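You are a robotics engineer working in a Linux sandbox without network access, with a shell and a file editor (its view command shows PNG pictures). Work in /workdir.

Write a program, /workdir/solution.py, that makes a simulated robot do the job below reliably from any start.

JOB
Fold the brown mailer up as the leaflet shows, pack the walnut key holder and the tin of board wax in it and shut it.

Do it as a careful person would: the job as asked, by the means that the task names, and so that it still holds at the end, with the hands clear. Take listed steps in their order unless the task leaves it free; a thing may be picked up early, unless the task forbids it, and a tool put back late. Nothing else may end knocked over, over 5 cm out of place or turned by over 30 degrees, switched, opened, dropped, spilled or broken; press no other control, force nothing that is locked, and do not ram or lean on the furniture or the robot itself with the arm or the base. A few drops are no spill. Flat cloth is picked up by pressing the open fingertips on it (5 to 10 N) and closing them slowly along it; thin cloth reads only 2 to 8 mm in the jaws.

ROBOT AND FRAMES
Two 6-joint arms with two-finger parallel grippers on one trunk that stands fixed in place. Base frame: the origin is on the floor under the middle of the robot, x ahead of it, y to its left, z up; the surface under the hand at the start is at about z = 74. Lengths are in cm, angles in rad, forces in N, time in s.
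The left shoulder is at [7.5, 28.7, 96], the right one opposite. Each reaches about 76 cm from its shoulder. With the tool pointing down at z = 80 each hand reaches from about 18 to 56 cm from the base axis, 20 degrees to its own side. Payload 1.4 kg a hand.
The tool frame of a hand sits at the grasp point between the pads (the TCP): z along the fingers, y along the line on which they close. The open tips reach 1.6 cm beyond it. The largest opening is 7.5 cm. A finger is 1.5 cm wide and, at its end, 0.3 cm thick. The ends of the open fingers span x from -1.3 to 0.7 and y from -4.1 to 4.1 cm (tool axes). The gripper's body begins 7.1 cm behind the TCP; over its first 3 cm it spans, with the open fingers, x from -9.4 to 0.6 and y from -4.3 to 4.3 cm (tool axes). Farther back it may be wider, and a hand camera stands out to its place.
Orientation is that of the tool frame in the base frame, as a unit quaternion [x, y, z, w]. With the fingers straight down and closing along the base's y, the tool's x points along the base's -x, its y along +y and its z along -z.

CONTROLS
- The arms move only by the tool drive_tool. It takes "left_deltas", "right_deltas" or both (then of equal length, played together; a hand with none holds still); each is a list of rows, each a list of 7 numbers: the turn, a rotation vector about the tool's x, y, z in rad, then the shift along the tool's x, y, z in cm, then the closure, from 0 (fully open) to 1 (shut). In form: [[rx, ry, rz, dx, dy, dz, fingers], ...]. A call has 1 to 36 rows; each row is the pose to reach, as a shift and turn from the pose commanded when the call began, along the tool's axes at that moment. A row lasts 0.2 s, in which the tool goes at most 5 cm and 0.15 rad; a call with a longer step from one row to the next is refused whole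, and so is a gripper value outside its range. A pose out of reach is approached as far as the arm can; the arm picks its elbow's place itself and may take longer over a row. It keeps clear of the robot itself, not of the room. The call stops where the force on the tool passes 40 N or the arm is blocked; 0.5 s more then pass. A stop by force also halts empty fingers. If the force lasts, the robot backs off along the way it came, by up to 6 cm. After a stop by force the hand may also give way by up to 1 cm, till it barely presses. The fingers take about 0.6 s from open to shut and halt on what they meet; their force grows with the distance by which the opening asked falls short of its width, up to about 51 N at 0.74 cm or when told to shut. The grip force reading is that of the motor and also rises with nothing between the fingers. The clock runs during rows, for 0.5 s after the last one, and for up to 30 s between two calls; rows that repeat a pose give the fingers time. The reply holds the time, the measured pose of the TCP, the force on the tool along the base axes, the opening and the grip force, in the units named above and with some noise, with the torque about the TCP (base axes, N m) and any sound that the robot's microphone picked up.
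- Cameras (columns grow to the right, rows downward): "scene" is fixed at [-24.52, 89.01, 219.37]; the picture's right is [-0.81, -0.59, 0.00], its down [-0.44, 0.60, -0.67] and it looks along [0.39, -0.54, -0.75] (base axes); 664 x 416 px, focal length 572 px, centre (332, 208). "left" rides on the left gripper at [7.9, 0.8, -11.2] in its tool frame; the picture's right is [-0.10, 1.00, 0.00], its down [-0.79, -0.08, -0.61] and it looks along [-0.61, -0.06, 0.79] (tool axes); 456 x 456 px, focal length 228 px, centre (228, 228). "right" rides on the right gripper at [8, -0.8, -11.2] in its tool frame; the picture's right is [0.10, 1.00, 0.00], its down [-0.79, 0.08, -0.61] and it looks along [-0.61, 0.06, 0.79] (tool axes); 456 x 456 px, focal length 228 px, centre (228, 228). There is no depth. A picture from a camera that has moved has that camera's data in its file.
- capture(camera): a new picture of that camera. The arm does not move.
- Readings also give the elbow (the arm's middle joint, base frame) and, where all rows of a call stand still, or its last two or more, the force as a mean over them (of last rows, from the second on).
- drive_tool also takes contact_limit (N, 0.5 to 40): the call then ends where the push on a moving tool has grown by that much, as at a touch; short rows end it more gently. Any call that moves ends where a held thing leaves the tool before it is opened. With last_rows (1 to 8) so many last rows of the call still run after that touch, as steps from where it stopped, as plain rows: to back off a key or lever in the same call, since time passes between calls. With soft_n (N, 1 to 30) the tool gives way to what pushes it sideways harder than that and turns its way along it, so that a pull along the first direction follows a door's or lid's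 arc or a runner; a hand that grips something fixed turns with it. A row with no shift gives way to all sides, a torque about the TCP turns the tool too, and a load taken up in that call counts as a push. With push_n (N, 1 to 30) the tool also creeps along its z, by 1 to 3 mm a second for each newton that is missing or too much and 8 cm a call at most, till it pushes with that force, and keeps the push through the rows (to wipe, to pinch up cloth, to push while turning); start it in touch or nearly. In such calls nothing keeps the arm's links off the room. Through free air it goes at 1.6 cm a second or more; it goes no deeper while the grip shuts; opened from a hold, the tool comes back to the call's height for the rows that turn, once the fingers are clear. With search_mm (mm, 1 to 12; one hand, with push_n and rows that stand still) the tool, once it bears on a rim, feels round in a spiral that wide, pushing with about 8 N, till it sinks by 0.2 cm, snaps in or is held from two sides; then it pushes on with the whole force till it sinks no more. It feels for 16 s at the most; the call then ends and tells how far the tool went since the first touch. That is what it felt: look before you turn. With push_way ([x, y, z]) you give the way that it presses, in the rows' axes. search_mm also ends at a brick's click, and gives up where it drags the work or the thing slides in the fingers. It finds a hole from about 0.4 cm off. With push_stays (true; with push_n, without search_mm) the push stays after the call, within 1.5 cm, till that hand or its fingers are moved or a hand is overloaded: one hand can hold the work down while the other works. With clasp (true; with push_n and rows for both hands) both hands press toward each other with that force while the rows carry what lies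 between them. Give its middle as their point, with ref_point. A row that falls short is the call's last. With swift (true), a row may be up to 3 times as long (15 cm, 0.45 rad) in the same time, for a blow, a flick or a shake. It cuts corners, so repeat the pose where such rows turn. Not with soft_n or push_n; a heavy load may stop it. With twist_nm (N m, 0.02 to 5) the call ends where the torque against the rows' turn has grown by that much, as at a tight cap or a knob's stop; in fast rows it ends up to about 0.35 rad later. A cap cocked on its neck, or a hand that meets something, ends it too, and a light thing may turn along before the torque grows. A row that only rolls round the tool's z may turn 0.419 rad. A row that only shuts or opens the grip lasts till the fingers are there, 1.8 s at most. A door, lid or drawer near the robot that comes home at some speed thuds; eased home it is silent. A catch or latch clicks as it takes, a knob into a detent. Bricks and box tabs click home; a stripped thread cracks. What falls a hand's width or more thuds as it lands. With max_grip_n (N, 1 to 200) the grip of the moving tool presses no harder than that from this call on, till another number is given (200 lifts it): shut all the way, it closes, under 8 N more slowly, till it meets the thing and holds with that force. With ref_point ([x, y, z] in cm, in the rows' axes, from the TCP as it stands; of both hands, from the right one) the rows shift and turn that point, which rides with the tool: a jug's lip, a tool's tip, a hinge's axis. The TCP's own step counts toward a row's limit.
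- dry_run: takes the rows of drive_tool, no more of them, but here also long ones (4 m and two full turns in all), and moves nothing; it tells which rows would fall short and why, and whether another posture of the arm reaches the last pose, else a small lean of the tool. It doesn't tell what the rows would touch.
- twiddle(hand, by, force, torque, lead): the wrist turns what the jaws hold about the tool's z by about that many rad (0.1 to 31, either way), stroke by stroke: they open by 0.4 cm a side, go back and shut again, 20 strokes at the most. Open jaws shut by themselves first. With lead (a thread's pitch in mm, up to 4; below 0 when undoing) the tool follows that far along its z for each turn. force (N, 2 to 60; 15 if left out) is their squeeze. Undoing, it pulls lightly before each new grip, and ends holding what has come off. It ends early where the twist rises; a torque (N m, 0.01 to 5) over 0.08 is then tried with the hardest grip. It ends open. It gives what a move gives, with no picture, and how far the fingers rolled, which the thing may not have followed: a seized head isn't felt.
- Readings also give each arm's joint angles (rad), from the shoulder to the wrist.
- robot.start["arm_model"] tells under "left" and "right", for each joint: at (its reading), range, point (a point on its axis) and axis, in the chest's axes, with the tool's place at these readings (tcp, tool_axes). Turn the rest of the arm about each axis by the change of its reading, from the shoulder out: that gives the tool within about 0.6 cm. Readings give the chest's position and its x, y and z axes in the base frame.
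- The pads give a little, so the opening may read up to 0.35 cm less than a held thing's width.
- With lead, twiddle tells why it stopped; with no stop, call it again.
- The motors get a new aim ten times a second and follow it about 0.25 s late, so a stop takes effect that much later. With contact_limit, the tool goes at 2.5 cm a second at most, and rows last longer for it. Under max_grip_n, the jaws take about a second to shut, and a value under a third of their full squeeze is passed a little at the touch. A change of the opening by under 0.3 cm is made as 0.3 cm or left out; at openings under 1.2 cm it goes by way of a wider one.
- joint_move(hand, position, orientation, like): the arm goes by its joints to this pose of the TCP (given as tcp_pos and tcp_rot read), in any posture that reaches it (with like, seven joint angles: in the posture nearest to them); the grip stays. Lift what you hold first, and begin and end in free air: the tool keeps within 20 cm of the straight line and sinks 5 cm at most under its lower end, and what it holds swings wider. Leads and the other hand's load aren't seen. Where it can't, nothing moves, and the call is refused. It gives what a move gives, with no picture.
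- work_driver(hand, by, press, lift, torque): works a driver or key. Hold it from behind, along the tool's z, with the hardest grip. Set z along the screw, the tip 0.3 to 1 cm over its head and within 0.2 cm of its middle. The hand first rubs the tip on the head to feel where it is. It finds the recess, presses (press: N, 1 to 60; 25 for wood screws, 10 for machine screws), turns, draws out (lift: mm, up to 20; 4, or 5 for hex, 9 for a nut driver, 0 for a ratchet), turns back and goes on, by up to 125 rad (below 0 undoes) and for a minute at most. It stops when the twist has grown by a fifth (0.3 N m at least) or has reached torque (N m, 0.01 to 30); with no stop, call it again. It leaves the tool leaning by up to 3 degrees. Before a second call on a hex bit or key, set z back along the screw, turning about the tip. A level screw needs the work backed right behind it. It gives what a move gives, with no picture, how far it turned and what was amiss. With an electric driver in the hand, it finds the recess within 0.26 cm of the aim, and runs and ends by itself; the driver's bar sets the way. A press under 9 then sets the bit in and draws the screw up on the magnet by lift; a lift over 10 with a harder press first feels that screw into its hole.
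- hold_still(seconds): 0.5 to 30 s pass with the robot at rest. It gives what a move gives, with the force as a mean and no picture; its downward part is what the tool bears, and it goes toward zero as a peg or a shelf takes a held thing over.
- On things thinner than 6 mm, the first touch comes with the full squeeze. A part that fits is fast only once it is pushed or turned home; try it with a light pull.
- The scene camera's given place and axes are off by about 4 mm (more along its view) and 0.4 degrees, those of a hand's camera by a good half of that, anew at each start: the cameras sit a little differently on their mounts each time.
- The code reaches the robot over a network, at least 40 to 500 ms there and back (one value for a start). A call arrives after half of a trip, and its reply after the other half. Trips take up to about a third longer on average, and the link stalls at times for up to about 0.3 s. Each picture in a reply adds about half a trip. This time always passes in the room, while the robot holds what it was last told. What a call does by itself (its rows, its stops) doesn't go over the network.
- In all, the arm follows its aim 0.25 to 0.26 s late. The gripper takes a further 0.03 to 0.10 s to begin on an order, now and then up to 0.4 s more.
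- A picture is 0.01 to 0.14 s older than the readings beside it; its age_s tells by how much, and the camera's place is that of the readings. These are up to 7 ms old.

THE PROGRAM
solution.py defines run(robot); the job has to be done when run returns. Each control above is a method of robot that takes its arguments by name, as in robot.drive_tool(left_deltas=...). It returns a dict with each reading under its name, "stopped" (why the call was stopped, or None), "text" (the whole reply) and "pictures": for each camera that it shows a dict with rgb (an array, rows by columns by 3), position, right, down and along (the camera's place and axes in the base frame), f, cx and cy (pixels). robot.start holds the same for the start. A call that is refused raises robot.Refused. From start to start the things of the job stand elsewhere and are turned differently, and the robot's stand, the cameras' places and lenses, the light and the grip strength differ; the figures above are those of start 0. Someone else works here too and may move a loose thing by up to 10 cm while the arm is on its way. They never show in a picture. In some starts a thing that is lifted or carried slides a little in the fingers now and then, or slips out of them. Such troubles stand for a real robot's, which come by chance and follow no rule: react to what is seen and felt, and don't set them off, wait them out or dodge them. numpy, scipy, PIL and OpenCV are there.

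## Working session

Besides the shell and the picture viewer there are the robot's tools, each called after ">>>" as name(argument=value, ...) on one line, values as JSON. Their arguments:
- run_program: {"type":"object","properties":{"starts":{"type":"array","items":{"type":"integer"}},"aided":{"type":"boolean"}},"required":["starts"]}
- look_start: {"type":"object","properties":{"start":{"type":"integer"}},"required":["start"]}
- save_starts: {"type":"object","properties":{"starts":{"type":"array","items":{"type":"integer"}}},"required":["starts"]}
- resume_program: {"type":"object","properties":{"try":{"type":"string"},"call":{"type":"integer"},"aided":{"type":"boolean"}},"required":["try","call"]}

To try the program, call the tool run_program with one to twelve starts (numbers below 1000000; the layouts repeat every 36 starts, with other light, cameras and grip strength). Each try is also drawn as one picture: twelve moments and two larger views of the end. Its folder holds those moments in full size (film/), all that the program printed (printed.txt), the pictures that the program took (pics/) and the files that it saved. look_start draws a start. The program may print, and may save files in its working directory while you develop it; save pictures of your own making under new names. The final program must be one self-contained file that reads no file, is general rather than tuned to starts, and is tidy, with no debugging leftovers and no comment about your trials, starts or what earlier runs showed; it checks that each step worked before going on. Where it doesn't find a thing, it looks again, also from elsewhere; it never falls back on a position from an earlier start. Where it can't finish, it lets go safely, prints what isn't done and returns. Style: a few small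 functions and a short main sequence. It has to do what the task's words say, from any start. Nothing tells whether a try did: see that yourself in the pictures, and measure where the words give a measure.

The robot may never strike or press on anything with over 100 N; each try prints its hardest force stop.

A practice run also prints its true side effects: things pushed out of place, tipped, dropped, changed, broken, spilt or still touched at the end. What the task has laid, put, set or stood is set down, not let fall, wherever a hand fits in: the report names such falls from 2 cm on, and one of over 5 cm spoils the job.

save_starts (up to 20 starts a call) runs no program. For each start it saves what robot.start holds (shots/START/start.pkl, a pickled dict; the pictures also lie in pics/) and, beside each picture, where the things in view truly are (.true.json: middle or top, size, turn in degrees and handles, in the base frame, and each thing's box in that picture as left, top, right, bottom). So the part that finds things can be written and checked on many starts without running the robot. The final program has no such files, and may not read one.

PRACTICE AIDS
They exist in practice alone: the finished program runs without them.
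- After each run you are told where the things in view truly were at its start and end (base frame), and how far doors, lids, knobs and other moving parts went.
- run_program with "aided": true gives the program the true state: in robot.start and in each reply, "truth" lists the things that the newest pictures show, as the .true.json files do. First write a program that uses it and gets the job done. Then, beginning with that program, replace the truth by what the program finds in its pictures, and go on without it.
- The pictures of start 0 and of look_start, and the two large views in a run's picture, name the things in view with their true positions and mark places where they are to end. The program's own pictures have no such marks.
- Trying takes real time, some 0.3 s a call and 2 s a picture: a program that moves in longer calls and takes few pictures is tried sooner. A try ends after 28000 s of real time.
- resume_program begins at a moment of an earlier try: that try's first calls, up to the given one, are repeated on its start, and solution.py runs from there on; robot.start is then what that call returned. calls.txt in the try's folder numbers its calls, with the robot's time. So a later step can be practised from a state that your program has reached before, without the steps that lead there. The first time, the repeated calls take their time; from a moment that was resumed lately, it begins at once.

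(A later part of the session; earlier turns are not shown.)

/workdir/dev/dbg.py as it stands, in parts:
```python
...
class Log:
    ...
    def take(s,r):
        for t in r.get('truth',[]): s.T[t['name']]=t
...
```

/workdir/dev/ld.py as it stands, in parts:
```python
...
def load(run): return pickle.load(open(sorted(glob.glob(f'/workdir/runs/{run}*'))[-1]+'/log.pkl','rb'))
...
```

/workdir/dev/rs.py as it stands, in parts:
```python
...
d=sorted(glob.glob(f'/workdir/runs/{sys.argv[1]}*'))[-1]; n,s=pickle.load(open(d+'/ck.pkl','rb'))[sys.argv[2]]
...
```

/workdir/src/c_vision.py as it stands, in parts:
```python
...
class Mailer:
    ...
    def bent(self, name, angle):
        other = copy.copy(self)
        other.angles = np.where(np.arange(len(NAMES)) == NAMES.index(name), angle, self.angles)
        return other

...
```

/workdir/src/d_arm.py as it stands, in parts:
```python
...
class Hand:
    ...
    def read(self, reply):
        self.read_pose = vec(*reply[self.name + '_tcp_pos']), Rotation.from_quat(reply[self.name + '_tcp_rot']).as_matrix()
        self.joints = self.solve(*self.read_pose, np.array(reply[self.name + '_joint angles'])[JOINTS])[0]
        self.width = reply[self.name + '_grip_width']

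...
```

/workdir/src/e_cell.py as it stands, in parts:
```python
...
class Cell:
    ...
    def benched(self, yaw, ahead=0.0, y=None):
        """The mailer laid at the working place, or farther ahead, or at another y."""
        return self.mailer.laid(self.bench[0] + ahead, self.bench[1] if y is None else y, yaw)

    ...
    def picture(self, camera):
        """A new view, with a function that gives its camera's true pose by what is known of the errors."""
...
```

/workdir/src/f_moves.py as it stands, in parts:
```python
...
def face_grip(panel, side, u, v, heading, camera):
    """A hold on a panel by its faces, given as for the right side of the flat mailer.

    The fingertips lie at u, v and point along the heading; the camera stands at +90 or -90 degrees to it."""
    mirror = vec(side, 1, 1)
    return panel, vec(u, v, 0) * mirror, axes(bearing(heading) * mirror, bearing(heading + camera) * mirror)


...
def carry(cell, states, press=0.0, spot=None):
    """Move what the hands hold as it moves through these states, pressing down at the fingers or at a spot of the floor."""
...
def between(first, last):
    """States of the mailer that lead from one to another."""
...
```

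View /workdir/view/a.png

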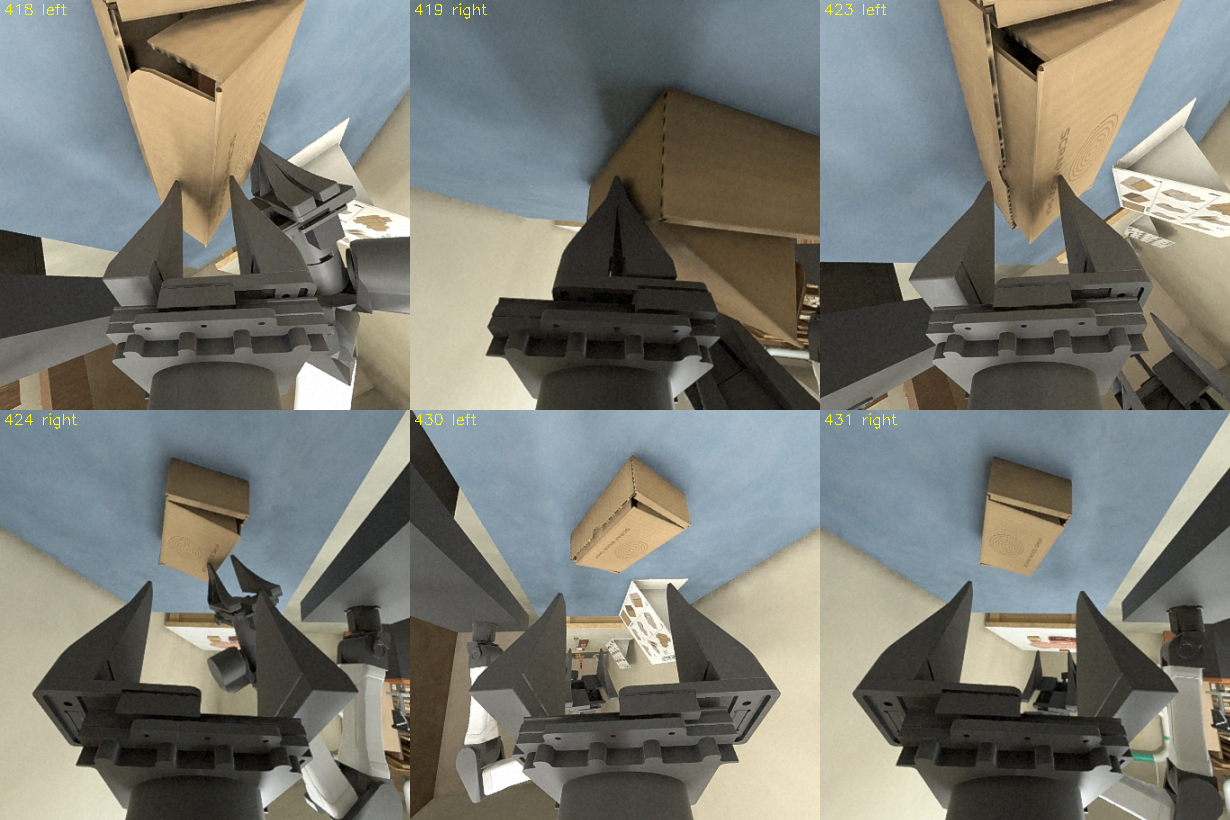

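```bash
cd /workdir; cat src/h_pack.py; cat dev/ld.py; python3 - <<'E'
exec(open('/workdir/dev/ld.py').read())
for run in ('072','073'):
    L=load(run); T={}
    for n,k,r in L[1:]:
        if n=='capture':
            for t in r.get('truth',[]):
                T[t['name']]=t
            if 'brown mailer' not in T: continue
            m=T['brown mailer']; s=''
            for t in r.get('truth',[]):
                if 'key holder' in t['name'] or 'tin' in t['name']:
                    a=np.radians(m['yaw']); d=np.array(t['centre'])-m['centre']
                    s+=f" {t['name'][:8]} u={d[0]*np.cos(a)+d[1]*np.sin(a):.1f} v={-d[0]*np.sin(a)+d[1]*np.cos(a):.1f} z={d[2]:.1f} yaw={t['yaw']-m['yaw']:.0f}"
            if s and r['n']>325: print(run,r['n'],s)
E
```

```text
def upright(azimuth, lean):
    """A tool that points down, with its camera toward the azimuth and leaning that way."""
    return axes(-bearing(azimuth, 90 - lean), bearing(azimuth))


def overview(hand, x, y):
    """A step to a pose from which the hand's camera sees the table ahead of x, and y out to its own side."""
    return swing(hand, dict(at=vec(x, -hand.side * y, TABLE + 21), tool=upright(180 + 20 * hand.side, 14)), 7.5)


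def find(cell, hand, item):
    for x, y in ((28, 32), (38, 44), (28, 52), (24, 22), (42, 24), (28, 40)):
        cell.move({hand: [overview(hand, x, y)]}, max_grip_n=200)
        if item.spotted(cell.picture(hand.name)) or item.spotted(cell.picture('scene')):
            return
    raise Stuck(f'the {item} is not to be seen')


def grasp_pose(hand, item):
    """The first grasp across an item that the hand reaches clear of the trunk, and how far it leans."""
    azimuths = range(180, 320, 15) if item.round else (item.yaw, item.yaw + 180)
    for slack in (0.04, 0.25):
        for lean, azimuth in product(item.leans, azimuths):
            pose = dict(at=item.place + 0.6 * UP, tool=upright(azimuth, lean), point=(0, 0, 1.3))
            if all(hand.fits(pose['at'] + height * UP, pose['tool'], slack + height / 60) for height in (0, 5, 10)):
                return pose, lean
    raise Stuck(f'the {item} is out of reach')


def pick(cell, hand, item):
    """Look at an item from just above, grip it and lift it a little. The tool's point then lies under it."""
    if item.place is None:
        find(cell, hand, item)
    for _ in range(4):
        hover = grasp_pose(hand, item)[0]
        cell.move({hand: [swing(hand, dict(hover, at=hover['at'] + 10 * UP), 7.5), dict(at=hover['at'] + 6 * UP)]}, max_grip_n=200)
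        cell.settle(hand, 1, 0.2)
        if not item.spotted(cell.picture(hand.name)):
            find(cell, hand, item)
            continue
        pose, lean = grasp_pose(hand, item)
        cell.told('seen', item)
        if np.linalg.norm(pose['at'] - hover['at']) < 3 and np.linalg.norm(rotvec(pose['tool'] @ hover['tool'].T)) < 0.4:
            cell.move({hand: [dict(pose, at=pose['at'] + 2.5 * UP)]}, 1.5)
            cell.settle(hand, 1, 0.15)
            cell.move({hand: [pose]}, 0.7)
            cell.move({hand: [dict(gap=0, rows=6)]}, max_grip_n=25)
            at, tool = hand.pose()
            item.origin = item.place
            convey(cell, hand, item, [dict(point=hand.point - tool.T @ UP * (at[2] - TABLE), at=vec(*at[:2], TABLE + 2))], 1.5)
            return lean
    raise Stuck(f'the {item} is not found again')


def convey(cell, hand, item, steps, speed=3.0):
    """Move with an item in the fingers, and check that it is still there."""
    cell.move({hand: steps}, speed)
    hand.load = item if abs(hand.width - item.width) < 0.6 else None
    if not hand.load:
        item.place = None
        raise Stuck(f'the {item} is not in the {hand.name} hand')


def put(cell, hand, rest, shove=0.0):
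    """Lower the hand's load till it stands, slide it on by the shove, and let go."""
    item = hand.load
    convey(cell, hand, item, [dict(at=rest), dict(push=-2 * UP, rows=2), dict(at=rest + shove, rows=3)], 1)
    (at, tool), hand.load, item.place = hand.aimed(), None, rest + shove
    cell.move({hand: [dict(gap=item.width + 1.2, rows=4), dict(at=at - 11 * tool[:, 2])]}, 1.5, max_grip_n=200)
    hand.trim = np.zeros(6)


def in_the_way(cell, item):
    """Whether an item lies where the blank sweeps as it is slid and folded."""
    goal = cell.bench + (6, 2)
    middles = vec(goal, (cell.bench[0], MIDDLE), (goal + cell.mailer.at(0, 5, 0)[:2]) / 2)
    return item.origin is None and np.linalg.norm(item.place[:2] - middles, axis=1).min() < 28 + item.size[0] / 2


def park(cell, hand):
    """Move the hand's item out to its side."""
    item = cell.wares[hand]
    if item.place is None:
        return find(cell, hand, item)
    lean = pick(cell, hand, item)
    spot = cell.table.nearest_free(vec(max(cell.table.edge + 8, 35 + (lean - item.leans[0]) / 3), MIDDLE - 40 if item.round else cell.bench[1] + 40), 2 + item.size[0] / 2)
    convey(cell, hand, item, [dict(at=spot + 2.5 * UP, tool=upright(180 + 40 * item.round, lean))])
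    cell.settle(hand, 1, 0.2)
    put(cell, hand, spot)
    item.yaw = 0


def pack(cell, hand):
    """Set the key holder along the back wall, or the tin before it, clear of where the tuck and the wings come down."""
    item = cell.wares[hand]
    if item.place is not None and grasp_pose(hand, item)[1] != item.leans[0]:
        park(cell, hand)
    lean, mailer = pick(cell, hand, item), cell.mailer
    v, shove = (-2.5, 0.9) if item.round else (3.0, 0)
    tool = upright(mailer.yaw - 90, lean) if item.round else turn(mailer.way(1, 0, 0), 17) @ upright(mailer.yaw + 180, lean)
    convey(cell, hand, item, [dict(at=mailer.at(22 * hand.side, -4, 3.5), tool=upright(180 + 30 * hand.side, lean))])
    cell.look()
    convey(cell, hand, item, [dict(at=cell.mailer.at(20 * hand.side, -5, 9.5)), dict(at=cell.mailer.at(10 * hand.side, -6, 9.5), tool=tool), dict(at=cell.mailer.at(0, -3, 9.5))])
    cell.look()
    rest = cell.mailer.at(0, v, CARD / 2 + abs(tool[2, 1]) * item.width / 2)
    convey(cell, hand, item, [dict(at=rest + cell.mailer.way(0, -v / 6, 6.5))], 1.5)
    cell.settle(hand, 1, 0.15)
    put(cell, hand, rest, cell.mailer.way(0, shove, 0))
    item.packed = True
import glob,pickle,sys,time
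for f in sorted(glob.glob('/workdir/src/[a-y]_*.py')): exec(compile(open(f).read(),f,'exec'))
np.set_printoptions(precision=2,suppress=True,linewidth=200)
def draw(m,view,sc=1):
    im=cv2.resize(view.rgb[:,:,::-1].clip(0,255).astype(np.uint8),None,fx=sc,fy=sc,interpolation=cv2.INTER_CUBIC)
    _,px,n,pan,beh=m.edges(view)
    for p,b in zip(px,beh): cv2.circle(im,tuple(np.int32((p+.5)*sc*16-8)),12,(0,255,0) if b else (0,0,255),-1,cv2.LINE_AA,4)
    return im
def sheet(ims,cols,out='/workdir/view/a.png'):
    h=max(i.shape[0] for i in ims);w=max(i.shape[1] for i in ims)
    ims=[cv2.copyMakeBorder(i,0,h-i.shape[0],0,w-i.shape[1],0) for i in ims]
    while len(ims)%cols: ims.append(ims[0]*0)
    cv2.imwrite(out,np.vstack([np.hstack(ims[i:i+cols]) for i in range(0,len(ims),cols)]))
exec(open('/workdir/dev/dbg.py').read())
def load(run): return pickle.load(open(sorted(glob.glob(f'/workdir/runs/{run}*'))[-1]+'/log.pkl','rb'))
class Replay:
    """feeds the logged readings and commands into a Cell; yields at captures"""
    def __init__(s,L): s.L=L; s.start=L[0][2]; s.Refused=Exception; s.cur=None; s.T={t['name']:t for t in s.start.get('truth',[])}
    def capture(s,camera): return s.cur
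    def walk(s,c):
        for i,(n,k,r) in enumerate(s.L[1:],1):
            if n=='drive_tool':
                for h,hd in c.hands.items():
                    if h+'_deltas' in k:
                        p,R=hd.sent; q=hd.sent_joints
                        for row in np.array(k[h+'_deltas']): P=(p+R@row[3:6],R@rot(row[:3])); q=hd.solve(*P,q)[0]
                        hd.sent=P; hd.sent_joints=q
                    hd.read(r)
            if n=='capture':
                s.cur=r
                for t in r.get('truth',[]): s.T[t['name']]=t
                yield i,k['camera']
072 326  walnut k u=-0.2 v=2.9 z=1.1 yaw=0 tin of b u=0.1 v=-2.9 z=10.9 yaw=250
072 327  walnut k u=-0.2 v=2.9 z=1.1 yaw=0 tin of b u=0.1 v=-2.9 z=10.9 yaw=250
072 334  walnut k u=-0.2 v=3.2 z=1.1 yaw=-1 tin of b u=-0.0 v=-1.6 z=1.1 yaw=251
072 335  walnut k u=-0.2 v=3.2 z=1.1 yaw=-1 tin of b u=-0.0 v=-1.6 z=1.1 yaw=251
072 337  walnut k u=-0.2 v=3.2 z=1.1 yaw=-1 tin of b u=-0.0 v=-1.6 z=1.1 yaw=251
072 338  walnut k u=-0.2 v=3.2 z=1.1 yaw=-1 tin of b u=-0.0 v=-1.6 z=1.1 yaw=251
072 342  walnut k u=-0.2 v=3.2 z=1.1 yaw=-1 tin of b u=-0.0 v=-1.6 z=1.1 yaw=251
072 343  walnut k u=-0.2 v=3.2 z=1.1 yaw=-1 tin of b u=-0.0 v=-1.6 z=1.1 yaw=251
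072 346  walnut k u=-0.4 v=3.0 z=1.1 yaw=-2 tin of b u=-0.2 v=-2.2 z=1.1 yaw=250
072 347  walnut k u=-0.4 v=3.0 z=1.1 yaw=-2 tin of b u=-0.2 v=-2.2 z=1.1 yaw=250
072 350  tin of b u=-0.2 v=-2.2 z=1.1 yaw=251
072 352  walnut k u=-0.3 v=3.0 z=1.1 yaw=-1 tin of b u=-0.2 v=-2.2 z=1.1 yaw=250
072 357  walnut k u=-0.3 v=3.0 z=1.1 yaw=-1 tin of b u=-0.2 v=-2.3 z=1.1 yaw=250
072 358  walnut k u=-0.3 v=3.0 z=1.1 yaw=-1 tin of b u=-0.2 v=-2.3 z=1.1 yaw=250
072 360  walnut k u=-0.3 v=3.0 z=1.1 yaw=-1 tin of b u=-0.2 v=-2.3 z=1.1 yaw=250
072 361  walnut k u=-0.3 v=3.0 z=1.1 yaw=-1 tin of b u=-0.2 v=-2.3 z=1.1 yaw=250
072 365  walnut k u=-0.3 v=3.0 z=1.1 yaw=-1 tin of b u=-0.2 v=-2.2 z=1.1 yaw=250
072 366  walnut k u=-0.3 v=3.0 z=1.1 yaw=-1 tin of b u=-0.2 v=-2.2 z=1.1 yaw=250
072 369  walnut k u=-0.3 v=3.1 z=1.0 yaw=-2 tin of b u=-0.2 v=-2.3 z=1.0 yaw=250
072 370  walnut k u=-0.3 v=3.1 z=1.0 yaw=-2 tin of b u=-0.2 v=-2.3 z=1.0 yaw=250
072 373  walnut k u=-0.3 v=3.1 z=1.1 yaw=-2 tin of b u=-0.2 v=-2.3 z=1.1 yaw=250
072 375  walnut k u=-0.2 v=3.1 z=1.1 yaw=-2 tin of b u=-0.2 v=-2.3 z=1.1 yaw=250
072 380  walnut k u=-0.3 v=3.1 z=1.1 yaw=-2 tin of b u=-0.2 v=-2.3 z=1.1 yaw=250
072 381  walnut k u=-0.3 v=3.1 z=1.1 yaw=-2 tin of b u=-0.2 v=-2.3 z=1.1 yaw=250
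072 383  walnut k u=-0.3 v=3.1 z=1.1 yaw=-2 tin of b u=-0.2 v=-2.3 z=1.1 yaw=250
072 384  walnut k u=-0.3 v=3.1 z=1.1 yaw=-2 tin of b u=-0.2 v=-2.3 z=1.1 yaw=250
072 388  walnut k u=-0.2 v=3.1 z=1.1 yaw=-2 tin of b u=-0.2 v=-2.3 z=1.1 yaw=250
072 389  walnut k u=-0.2 v=3.1 z=1.1 yaw=-2 tin of b u=-0.2 v=-2.2 z=1.1 yaw=250
072 392  walnut k u=-0.2 v=3.1 z=1.1 yaw=-2 tin of b u=-0.2 v=-2.3 z=1.1 yaw=250
072 393  walnut k u=-0.2 v=3.1 z=1.1 yaw=-2 tin of b u=-0.2 v=-2.3 z=1.1 yaw=250
072 396  walnut k u=-0.2 v=3.1 z=1.1 yaw=-2 tin of b u=-0.2 v=-2.3 z=1.1 yaw=250
072 398  walnut k u=-0.3 v=3.1 z=1.1 yaw=-2 tin of b u=-0.2 v=-2.3 z=1.1 yaw=250
072 403  walnut k u=-0.2 v=3.0 z=1.1 yaw=-2 tin of b u=-0.1 v=-2.3 z=1.1 yaw=250
072 404  walnut k u=-0.2 v=3.0 z=1.1 yaw=-2 tin of b u=-0.1 v=-2.3 z=1.1 yaw=250
072 406  walnut k u=-0.2 v=3.0 z=1.1 yaw=-2 tin of b u=-0.1 v=-2.3 z=1.1 yaw=250
072 407  walnut k u=-0.2 v=3.0 z=1.1 yaw=-2 tin of b u=-0.1 v=-2.3 z=1.1 yaw=250
072 411  walnut k u=-0.3 v=3.1 z=1.1 yaw=-2 tin of b u=-0.1 v=-2.3 z=1.1 yaw=250
072 412  walnut k u=-0.3 v=3.1 z=1.1 yaw=-2 tin of b u=-0.1 v=-2.3 z=1.1 yaw=250
072 415  walnut k u=-0.3 v=3.0 z=1.1 yaw=-2 tin of b u=-0.2 v=-2.3 z=1.1 yaw=250
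072 416  walnut k u=-0.3 v=3.0 z=1.1 yaw=-2 tin of b u=-0.2 v=-2.3 z=1.1 yaw=250
072 419  walnut k u=-0.2 v=3.0 z=1.1 yaw=-2 tin of b u=-0.2 v=-2.3 z=1.1 yaw=250
072 421  walnut k u=-0.3 v=3.1 z=1.1 yaw=-1 tin of b u=-0.2 v=-2.3 z=1.1 yaw=251
072 426  walnut k u=-0.3 v=3.1 z=1.1 yaw=-2 tin of b u=-0.2 v=-2.2 z=1.1 yaw=250
072 427  walnut k u=-0.3 v=3.1 z=1.1 yaw=-2 tin of b u=-0.2 v=-2.2 z=1.1 yaw=250
072 428  walnut k u=-0.3 v=3.1 z=1.1 yaw=-2 tin of b u=-0.2 v=-2.2 z=1.1 yaw=250
072 429  walnut k u=-0.3 v=3.1 z=1.1 yaw=-2 tin of b u=-0.2 v=-2.2 z=1.1 yaw=250
072 430  walnut k u=-0.3 v=3.1 z=1.1 yaw=-2 tin of b u=-0.2 v=-2.2 z=1.1 yaw=250
073 337  walnut k u=-0.2 v=3.2 z=1.1 yaw=-1 tin of b u=-0.0 v=-1.6 z=1.1 yaw=251
073 338  walnut k u=-0.2 v=3.2 z=1.1 yaw=-1 tin of b u=-0.0 v=-1.6 z=1.1 yaw=251
073 342  walnut k u=-0.2 v=3.2 z=1.1 yaw=-1 tin of b u=-0.0 v=-1.6 z=1.1 yaw=251
073 343  walnut k u=-0.2 v=3.2 z=1.1 yaw=-1 tin of b u=-0.0 v=-1.6 z=1.1 yaw=251
073 346  walnut k u=-0.3 v=3.1 z=1.1 yaw=-1 tin of b u=-0.2 v=-2.2 z=1.1 yaw=251
073 347  walnut k u=-0.3 v=3.1 z=1.1 yaw=-1 tin of b u=-0.2 v=-2.2 z=1.1 yaw=251
073 355  walnut k u=-0.3 v=3.1 z=1.1 yaw=-1 tin of b u=-0.2 v=-2.2 z=1.1 yaw=250
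073 356  walnut k u=-0.3 v=3.1 z=1.1 yaw=-1 tin of b u=-0.2 v=-2.2 z=1.1 yaw=250
073 358  walnut k u=-0.3 v=3.1 z=1.1 yaw=-1 tin of b u=-0.2 v=-2.2 z=1.1 yaw=250
073 359  walnut k u=-0.3 v=3.1 z=1.1 yaw=-1 tin of b u=-0.2 v=-2.2 z=1.1 yaw=250
073 363  walnut k u=-0.3 v=3.1 z=1.1 yaw=-1 tin of b u=-0.2 v=-2.1 z=1.1 yaw=250
073 364  walnut k u=-0.3 v=3.1 z=1.1 yaw=-1 tin of b u=-0.2 v=-2.1 z=1.1 yaw=250
073 367  walnut k u=-0.2 v=2.9 z=1.1 yaw=-3 tin of b u=-0.6 v=-3.1 z=1.1 yaw=247
073 368  walnut k u=-0.2 v=2.9 z=1.1 yaw=-3 tin of b u=-0.6 v=-3.1 z=1.1 yaw=247
073 376  walnut k u=-0.4 v=2.8 z=1.1 yaw=-2 tin of b u=-0.6 v=-3.1 z=1.1 yaw=248
073 377  walnut k u=-0.4 v=2.8 z=1.1 yaw=-2 tin of b u=-0.6 v=-3.1 z=1.1 yaw=248
073 379  walnut k u=-0.4 v=2.8 z=1.1 yaw=-2 tin of b u=-0.6 v=-3.1 z=1.1 yaw=248
073 380  walnut k u=-0.4 v=2.8 z=1.1 yaw=-2 tin of b u=-0.6 v=-3.1 z=1.1 yaw=248
073 384  walnut k u=-0.2 v=2.9 z=1.0 yaw=-3 tin of b u=-0.6 v=-3.1 z=1.0 yaw=247
073 385  walnut k u=-0.2 v=2.9 z=1.0 yaw=-3 tin of b u=-0.6 v=-3.1 z=1.0 yaw=247
073 388  walnut k u=-0.3 v=2.8 z=1.1 yaw=-2 tin of b u=-0.7 v=-3.2 z=1.0 yaw=249
073 389  walnut k u=-0.3 v=2.8 z=1.1 yaw=-2 tin of b u=-0.7 v=-3.2 z=1.0 yaw=249
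073 391  walnut k u=-0.3 v=2.8 z=1.1 yaw=-2 tin of b u=-0.7 v=-3.2 z=1.0 yaw=249
073 392  walnut k u=-0.3 v=2.8 z=1.1 yaw=-2 tin of b u=-0.7 v=-3.2 z=1.0 yaw=249
073 393  walnut k u=-0.3 v=2.8 z=1.1 yaw=-2 tin of b u=-0.7 v=-3.2 z=1.0 yaw=249
073 396  walnut k u=-0.3 v=2.7 z=1.1 yaw=-2 tin of b u=-0.7 v=-3.2 z=1.0 yaw=249
073 397  walnut k u=-0.3 v=2.7 z=1.1 yaw=-2 tin of b u=-0.7 v=-3.2 z=1.0 yaw=249
073 404  walnut k u=-0.3 v=2.8 z=1.2 yaw=-2 tin of b u=-0.7 v=-3.0 z=0.9 yaw=248
073 405  walnut k u=-0.3 v=2.8 z=1.2 yaw=-2 tin of b u=-0.7 v=-3.0 z=0.9 yaw=248
073 409  walnut k u=-0.4 v=2.9 z=1.1 yaw=-2 tin of b u=-0.8 v=-3.1 z=1.1 yaw=248
073 410  walnut k u=-0.4 v=2.9 z=1.1 yaw=-2 tin of b u=-0.8 v=-3.1 z=1.1 yaw=248
073 413  walnut k u=-0.3 v=2.8 z=1.1 yaw=-2 tin of b u=-0.8 v=-3.2 z=1.1 yaw=248
073 414  walnut k u=-0.3 v=2.8 z=1.1 yaw=-2 tin of b u=-0.8 v=-3.2 z=1.1 yaw=248
073 418  walnut k u=-0.5 v=2.7 z=1.1 yaw=-1 tin of b u=-0.8 v=-3.1 z=1.1 yaw=250
073 419  walnut k u=-0.5 v=2.7 z=1.1 yaw=-1 tin of b u=-0.8 v=-3.1 z=1.1 yaw=250
073 423  walnut k u=-0.4 v=2.6 z=1.1 yaw=0 tin of b u=-0.7 v=-3.1 z=1.1 yaw=251
073 424  walnut k u=-0.4 v=2.6 z=1.1 yaw=0 tin of b u=-0.7 v=-3.1 z=1.1 yaw=251
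073 430  walnut k u=-0.6 v=2.6 z=1.1 yaw=0 tin of b u=-0.8 v=-3.0 z=1.1 yaw=251
073 431  walnut k u=-0.6 v=2.6 z=1.1 yaw=0 tin of b u=-0.8 v=-3.0 z=1.1 yaw=251
073 433  walnut k u=-0.6 v=2.6 z=1.1 yaw=0 tin of b u=-0.8 v=-3.0 z=1.1 yaw=251
073 434  walnut k u=-0.6 v=2.6 z=1.1 yaw=0 tin of b u=-0.8 v=-3.0 z=1.1 yaw=251
073 439  walnut k u=-0.3 v=3.0 z=1.1 yaw=0 tin of b u=-0.6 v=-2.9 z=1.1 yaw=251
073 440  walnut k u=-0.3 v=3.0 z=1.1 yaw=0 tin of b u=-0.6 v=-2.9 z=1.1 yaw=251
```

```bash
cd /workdir; cat src/c_wares.py; cat mk.sh dev/rs.py; cat > exp/w1.py <<'E'
def rel(c,tag):
    for n in('left','right'): c.picture(n)
    T=c.robot.T; m=T['brown mailer']; s=''
    for n,t in T.items():
        if 'key holder' in n or 'tin of' in n:
            a=np.radians(m['yaw']); d=np.array(t['centre'])-m['centre']
            s+=f" {n[:3]} u={d[0]*np.cos(a)+d[1]*np.sin(a):.1f} v={-d[0]*np.sin(a)+d[1]*np.cos(a):.1f} z={d[2]:.2f}"
    print(tag,s,'box',m['centre'],m['yaw'],m['tilt'],'lid',T['brown mailer lid']['now'])
def work(c):
    take(c,c.right,face_grip('lid',1,4.5,21.8,-130,90)); rel(c,'taken')
    sts=between(c.mailer,c.benched(-70,y=2).bent('lid',0).bent('tuck',0))
    for i in range(0,len(sts),2):
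        carry(c,sts[i:i+2],0); rel(c,f'slide{i}')
    carry(c,[c.mailer],4); rel(c,'pressed')
E
./mk.sh exp/w1.py; python3 dev/rs.py 073 fold_wing_r
```

```text
CELL_SIZE = 0.2
TOP_VIEW = np.stack(np.meshgrid(np.arange(12, 80, CELL_SIZE), np.arange(-70, 80, CELL_SIZE), TABLE), -1)[:, :, 0]


class TableMap:
    """The table's near edge, and how far each place is from the other edges and from what stands on the table."""

    def __init__(self, views, blank):
        tan = np.array([view.sample(view.tan, view.project(TOP_VIEW)[0]) for view in views])
        top = (np.sum(tan < 0.2, 0) > 0.15 * np.sum(~np.isnan(tan), 0)) | (panel_at((TOP_VIEW - blank.place) @ blank.axes) >= 0)
        self.edge = TOP_VIEW[0, np.argmax(top.mean(0) > 0.45), 0]
        top = cv2.morphologyEx(np.uint8(top | (TOP_VIEW[..., 0] < self.edge + 2)), cv2.MORPH_CLOSE, np.ones((41, 41)))
        self.room = cv2.distanceTransform(top, cv2.DIST_L2, 5) * CELL_SIZE

    def room_at(self, x, y):
        return self.room[tuple(np.int32((vec(x, y) - TOP_VIEW[0, 0, :2]) / CELL_SIZE)[::-1])]

    def nearest_free(self, wish, room):
        """The place nearest to the wish that has this much room around it."""
        cost = np.linalg.norm(TOP_VIEW[..., :2] - wish, axis=2) + 5 * (room - np.minimum(self.room, TOP_VIEW[..., 0] - self.edge)).clip(0)
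        return TOP_VIEW[np.unravel_index(cost.argmin(), cost.shape)]


class Item:
    """A thing to be packed, and where it was seen.

    The hand takes it across its width at one of the leans, of which the first suits the packing.
    It is known by a patch of this size, at this level over the table, that passes the test for its colour."""

    def __init__(self, name, width, leans, size, level, coloured):
        self.name, self.width, self.leans, self.size, self.level, self.coloured = name, width, leans, vec(*size), level, coloured
        self.round, self.place, self.origin, self.yaw, self.packed = size[0] == size[1], None, None, 0.0, False

    def __str__(self):
        return self.name

    def spotted(self, view):
        """Take the item's place from the view, if that shows all of it."""
        red, green, blue = np.moveaxis(np.log(view.rgb + 4), 2, 0)
        warm, pink = red - blue, red + blue - 2 * green
        table = warm <= np.percentile(warm, 20)
        patch = self.coloured(warm - np.median(warm[table]), pink - np.median(pink[table])).astype(np.float32)
        mask = np.uint8(view.sample(patch, view.project(TOP_VIEW + self.level * UP)[0]) > 0.5)
        mask = cv2.morphologyEx(cv2.morphologyEx(mask, cv2.MORPH_CLOSE, np.ones((7, 7))), cv2.MORPH_OPEN, np.ones((5, 5)))
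        for outline in sorted(cv2.findContours(mask, cv2.RETR_EXTERNAL, cv2.CHAIN_APPROX_NONE)[0], key=cv2.contourArea, reverse=True):
            middle, sides, yaw = cv2.minAreaRect(TOP_VIEW[outline[:, 0, 1], outline[:, 0, 0], :2].astype(np.float32))
            excess = np.sort(sides)[::-1] - self.size
            if np.all((excess > -0.7) & (excess < 2.3)) and cv2.contourArea(outline) * CELL_SIZE ** 2 > 0.65 * np.prod(sides):
                self.place, self.yaw = vec(*middle, TABLE), yaw + 90 * (sides[0] < sides[1])
                return True
        return False


def wares():
    """The key holder by its red-brown wood, and the tin by its green label."""
    return (Item('key holder', 4.2, (10, 22, 34, -8, -22), (12, 4.2), 0.9, lambda warm, pink: (warm > 0.35) & (pink > 0.03)),
            Item('tin', 5.4, (22, 0, -15), (4.7, 4.7), 1.8, lambda warm, pink: (warm < 0.55) & (pink < -0.2)))
#!/bin/bash
cd /workdir; cat src/[a-y]_*.py dev/dbg.py "$@" > solution.py; python3 -m py_compile solution.py
# append a checkpoint to solution.py: rs.py RUN NAME
import sys,glob,pickle,zlib,base64
d=sorted(glob.glob(f'/workdir/runs/{sys.argv[1]}*'))[-1]; n,s=pickle.load(open(d+'/ck.pkl','rb'))[sys.argv[2]]
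open('/workdir/solution.py','a').write(f'\nRESUME={base64.b85encode(zlib.compress(pickle.dumps((sys.argv[2],n,s))))!r}\n'); print('resume',d.split('/')[-1],'call',n)
resume 073_start4 call 356
```

>>> resume_program(try="073_start4", call=356, aided=true)

```text
start 4: the program ran to its end; ended at 713 s after 22 calls; force stops 0; side effects: order box lid is still touched; order box flap is still touched; picture: runs/074_start4/film.png
truly, at the start (base frame, cm): brown mailer middle [39.7, 12.4, 74.1], turned -84.0 degrees; walnut key holder middle [53.1, 37.9, 74.9], turned -33.0 degrees; brown mailer inside top [40.1, 12.4, 74.3], turned -84.0 degrees; tin of board wax middle [27.1, -22.9, 74.9], turned -139.0 degrees; brown mailer right front ear middle [32.2, -0.6, 74.1], turned to -0.0 degrees (shut 90.0, open 0.0); brown mailer right wall top middle [41.5, -4.0, 74.1], turned to 0.0 degrees (shut 90.0, open 0.0); brown mailer right outer wall middle [41.1, -0.5, 74.1], turned to -0.0 degrees (shut 90.0, open 0.0); brown mailer right inner wall middle [41.9, -7.4, 74.1], turned to 0.0 degrees (shut 90.0, open 0.0); brown mailer front wall middle [30.7, 11.4, 74.1], turned to 0.0 degrees (shut 90.0, open 0.0); brown mailer right back ear middle [49.9, 1.3, 74.1], turned to 0.0 degrees (shut 90.0, open 0.0); brown mailer left inner wall middle [37.4, 32.2, 74.1], turned to 0.0 degrees (shut 90.0, open 0.0); brown mailer left front ear middle [29.5, 23.4, 74.1], turned to -0.0 degrees (shut 90.0, open 0.0); brown mailer back wall middle [48.7, 13.4, 74.1], turned to -0.0 degrees (shut 90.0, open 0.0); brown mailer left wall top middle [37.8, 28.8, 74.1], turned to 0.0 degrees (shut 90.0, open 0.0); brown mailer left outer wall middle [38.2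, 25.3, 74.1], turned to -0.0 degrees (shut 90.0, open 0.0); brown mailer right lid wing middle [58.8, 3.4, 74.1], turned to 0.0 degrees (shut 90.0, open 0.0)
truly, at the end (base frame, cm): brown mailer middle [39.9, 1.8, 74.1], turned -70.0 degrees; walnut key holder middle [42.3, 3.1, 75.2], turned -73.0 degrees; brown mailer inside top [40.3, 2.0, 74.3], turned -70.0 degrees; tin of board wax middle [36.7, 1.6, 75.2], turned 176.0 degrees; brown mailer right lid wing middle [46.0, -4.9, 86.3], turned to 96.1 degrees (shut 90.0, open 0.0); brown mailer tuck flap middle [45.3, 3.8, 94.7], turned to 0.3 degrees (shut 90.0, open 0.0); brown mailer lid middle [45.3, 3.8, 86.2], turned to -1.2 degrees (shut 90.0, open 0.0); brown mailer right wall top middle [43.1, -7.1, 80.5], turned to 81.8 degrees (shut 90.0, open 0.0); brown mailer back wall middle [45.4, 3.8, 77.3], turned to 91.1 degrees (shut 90.0, open 0.0); brown mailer right inner wall middle [43.0, -6.8, 77.4], turned to 97.5 degrees (shut 90.0, open 0.0); brown mailer right outer wall middle [43.2, -7.4, 77.3], turned to 89.6 degrees (shut 90.0, open 0.0); brown mailer left lid wing middle [40.9, 13.8, 86.3], turned to 20.4 degrees (shut 90.0, open 0.0); brown mailer front wall middle [34.3, -0.2, 77.3], turned to 89.5 degrees (shut 90.0, open 0.0); brown mailer left wall top middle [36.7, 10.8, 80.5], turned to 76.8 degrees (shut 90.0, open 0.0); brown mailer left outer wall middle [36.6, 11.1, 77.3], turned to 89.7 degrees (shut 90.0, open 0.0); mailer leaflet middle [64.3, -38.4, 87.3], turned -84.0 degrees
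truly, parts that move: brown mailer right front ear turns from 90 (shut) to 0 (open) degrees: -0 at the start, -0 to 89.5 on the way, 89.5 at the end; brown mailer right wall top turns from 90 (shut) to 0 (open) degrees: 0 at the start, 0 to 81.8 on the way, 81.8 at the end; brown mailer right outer wall turns from 90 (shut) to 0 (open) degrees: -0 at the start, -0 to 89.6 on the way, 89.6 at the end; brown mailer right inner wall turns from 90 (shut) to 0 (open) degrees: 0 at the start, 0 to 97.6 on the way, 97.5 at the end; brown mailer front wall turns from 90 (shut) to 0 (open) degrees: 0 at the start, 0 to 89.5 on the way, 89.5 at the end; brown mailer right back ear turns from 90 (shut) to 0 (open) degrees: 0 at the start, 0 to 0 on the way, 0 at the end; brown mailer left inner wall turns from 90 (shut) to 0 (open) degrees: 0 at the start, 0 to 102.6 on the way, 102.3 at the end; brown mailer left front ear turns from 90 (shut) to 0 (open) degrees: -0 at the start, -0 to -0 on the way, -0 at the end
taken  wal u=-0.3 v=3.1 z=1.10 tin u=-0.2 v=-2.2 z=1.10 box [40.8, 2.8, 74.1] -110.0 0 lid -5.4
slide0  wal u=-0.4 v=2.8 z=1.00 tin u=-0.7 v=-2.8 z=1.00 box [40.5, 2.5, 74.2] -94.0 0 lid -3.9
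slide2  wal u=-0.4 v=2.6 z=1.10 tin u=-0.9 v=-3.1 z=1.00 box [40.2, 2.1, 74.2] -78.0 0 lid -2.4
slide4  wal u=-0.3 v=2.7 z=1.00 tin u=-0.8 v=-3.1 z=1.00 box [39.9, 1.9, 74.2] -70.0 0 lid -1.2
pressed  wal u=-0.4 v=2.7 z=1.10 tin u=-0.9 v=-3.1 z=1.10 box [39.9, 1.8, 74.1] -70.0 0 lid -1.2
DONE
```

```bash
cd /workdir; python3 - <<'E'
s=open('exp/w1.py').read(); s=s[:s.index('def work')]+'''def work(c):
    take(c,c.right,face_grip('lid',1,4.5,21.8,-130,90)); rel(c,'taken')
    for press in (4,2):
        carry(c,[c.mailer],press); rel(c,'pressed')
        for yaw in (-70,-110):
            carry(c,between(c.mailer,c.benched(yaw,y=2).bent('lid',0).bent('tuck',0)),press); rel(c,f'slide {press} {yaw}')
'''
open('exp/w1.py','w').write(s)
E
./mk.sh exp/w1.py; python3 dev/rs.py 073 fold_wing_r
```

```text
resume 073_start4 call 356
```

>>> resume_program(try="073_start4", call=356, aided=true)

```text
start 4: the program ran to its end; ended at 723 s after 28 calls; force stops 0; side effects: order box lid is still touched; order box flap is still touched; picture: runs/075_start4/film.png
truly, at the start (base frame, cm): brown mailer middle [39.7, 12.4, 74.1], turned -84.0 degrees; walnut key holder middle [53.1, 37.9, 74.9], turned -33.0 degrees; brown mailer inside top [40.1, 12.4, 74.3], turned -84.0 degrees; tin of board wax middle [27.1, -22.9, 74.9], turned -139.0 degrees; brown mailer right front ear middle [32.2, -0.6, 74.1], turned to -0.0 degrees (shut 90.0, open 0.0); brown mailer right wall top middle [41.5, -4.0, 74.1], turned to 0.0 degrees (shut 90.0, open 0.0); brown mailer right outer wall middle [41.1, -0.5, 74.1], turned to -0.0 degrees (shut 90.0, open 0.0); brown mailer right inner wall middle [41.9, -7.4, 74.1], turned to 0.0 degrees (shut 90.0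, open 0.0); brown mailer front wall middle [30.7, 11.4, 74.1], turned to 0.0 degrees (shut 90.0, open 0.0); brown mailer right back ear middle [49.9, 1.3, 74.1], turned to 0.0 degrees (shut 90.0, open 0.0); brown mailer left inner wall middle [37.4, 32.2, 74.1], turned to 0.0 degrees (shut 90.0, open 0.0); brown mailer left front ear middle [29.5, 23.4, 74.1], turned to -0.0 degrees (shut 90.0, open 0.0); brown mailer back wall middle [48.7, 13.4, 74.1], turned to -0.0 degrees (shut 90.0, open 0.0); brown mailer left wall top middle [37.8, 28.8, 74.1], turned to 0.0 degrees (shut 90.0, open 0.0); brown mailer left outer wall middle [38.2, 25.3, 74.1], turned to -0.0 degrees (shut 90.0, open 0.0); brown mailer right lid wing middle [58.8, 3.4, 74.1], turned to 0.0 degrees (shut 90.0, open 0.0)
truly, at the end (base frame, cm): brown mailer middle [41.5, 1.5, 74.1], turned -110.0 degrees; walnut key holder middle [42.9, 0.4, 75.2], turned -111.0 degrees; brown mailer inside top [41.9, 1.3, 74.3], turned -110.0 degrees; tin of board wax middle [38.4, 1.9, 75.2], turned 133.0 degrees; brown mailer right lid wing middle [41.6, -7.6, 86.1], turned to 95.9 degrees (shut 90.0, open 0.0); brown mailer tuck flap middle [46.3, -0.2, 94.7], turned to -0.4 degrees (shut 90.0, open 0.0); brown mailer lid middle [46.7, -0.4, 86.2], turned to 1.5 degrees (shut 90.0, open 0.0); brown mailer right wall top middle [38.3, -7.5, 80.5], turned to 81.9 degrees (shut 90.0, open 0.0); brown mailer back wall middle [47.0, -0.5, 77.3], turned to 91.2 degrees (shut 90.0, open 0.0); brown mailer right inner wall middle [38.4, -7.1, 77.4], turned to 97.4 degrees (shut 90.0, open 0.0); brown mailer right outer wall middle [38.2, -7.8, 77.3], turned to 89.6 degrees (shut 90.0, open 0.0); brown mailer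 left lid wing middle [49.6, 10.2, 86.2], turned to 20.4 degrees (shut 90.0, open 0.0); brown mailer front wall middle [35.9, 3.5, 77.3], turned to 89.5 degrees (shut 90.0, open 0.0); brown mailer left wall top middle [44.7, 10.4, 80.5], turned to 77.0 degrees (shut 90.0, open 0.0); brown mailer left inner wall middle [44.6, 10.1, 77.5], turned to 102.1 degrees (shut 90.0, open 0.0); brown mailer left outer wall middle [44.8, 10.8, 77.3], turned to 89.7 degrees (shut 90.0, open 0.0)
truly, parts that move: brown mailer right front ear turns from 90 (shut) to 0 (open) degrees: -0 at the start, -0 to -0 on the way, -0 at the end; brown mailer right wall top turns from 90 (shut) to 0 (open) degrees: 0 at the start, 0 to 81.9 on the way, 81.9 at the end; brown mailer right outer wall turns from 90 (shut) to 0 (open) degrees: -0 at the start, -0 to 89.6 on the way, 89.6 at the end; brown mailer right inner wall turns from 90 (shut) to 0 (open) degrees: 0 at the start, 0 to 97.5 on the way, 97.4 at the end; brown mailer front wall turns from 90 (shut) to 0 (open) degrees: 0 at the start, 0 to 89.5 on the way, 89.5 at the end; brown mailer right back ear turns from 90 (shut) to 0 (open) degrees: 0 at the start, 0 to 0 on the way, 0 at the end; brown mailer left inner wall turns from 90 (shut) to 0 (open) degrees: 0 at the start, 0 to 102.4 on the way, 102.1 at the end; brown mailer left front ear turns from 90 (shut) to 0 (open) degrees: -0 at the start, -0 to -0 on the way, -0 at the end
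taken  wal u=-0.3 v=3.1 z=1.10 tin u=-0.2 v=-2.2 z=1.10 box [40.9, 2.8, 74.1] -110.0 0 lid -5.3
pressed  wal u=-0.3 v=3.1 z=1.00 tin u=-0.2 v=-2.2 z=1.00 box [40.9, 2.8, 74.2] -110.0 0 lid -5.7
slide 4 -70  wal u=-0.5 v=2.5 z=1.10 tin u=-1.0 v=-3.0 z=1.10 box [41.2, 1.9, 74.1] -71.0 0 lid 0.4
slide 4 -110  wal u=-0.0 v=1.9 z=1.10 tin u=-0.0 v=-3.1 z=1.10 box [42.1, 1.2, 74.1] -109.0 0 lid 2.5
pressed  wal u=-0.1 v=2.0 z=1.00 tin u=-0.0 v=-3.1 z=1.00 box [42.0, 1.2, 74.2] -110.0 0 lid 2.6
slide 2 -70  wal u=-0.3 v=1.7 z=1.10 tin u=-0.6 v=-3.1 z=1.10 box [40.7, 1.8, 74.1] -71.0 0 lid -0.3
slide 2 -110  wal u=0.6 v=1.7 z=1.10 tin u=0.7 v=-3.0 z=1.10 box [41.5, 1.5, 74.1] -110.0 0 lid 1.5
DONE
```

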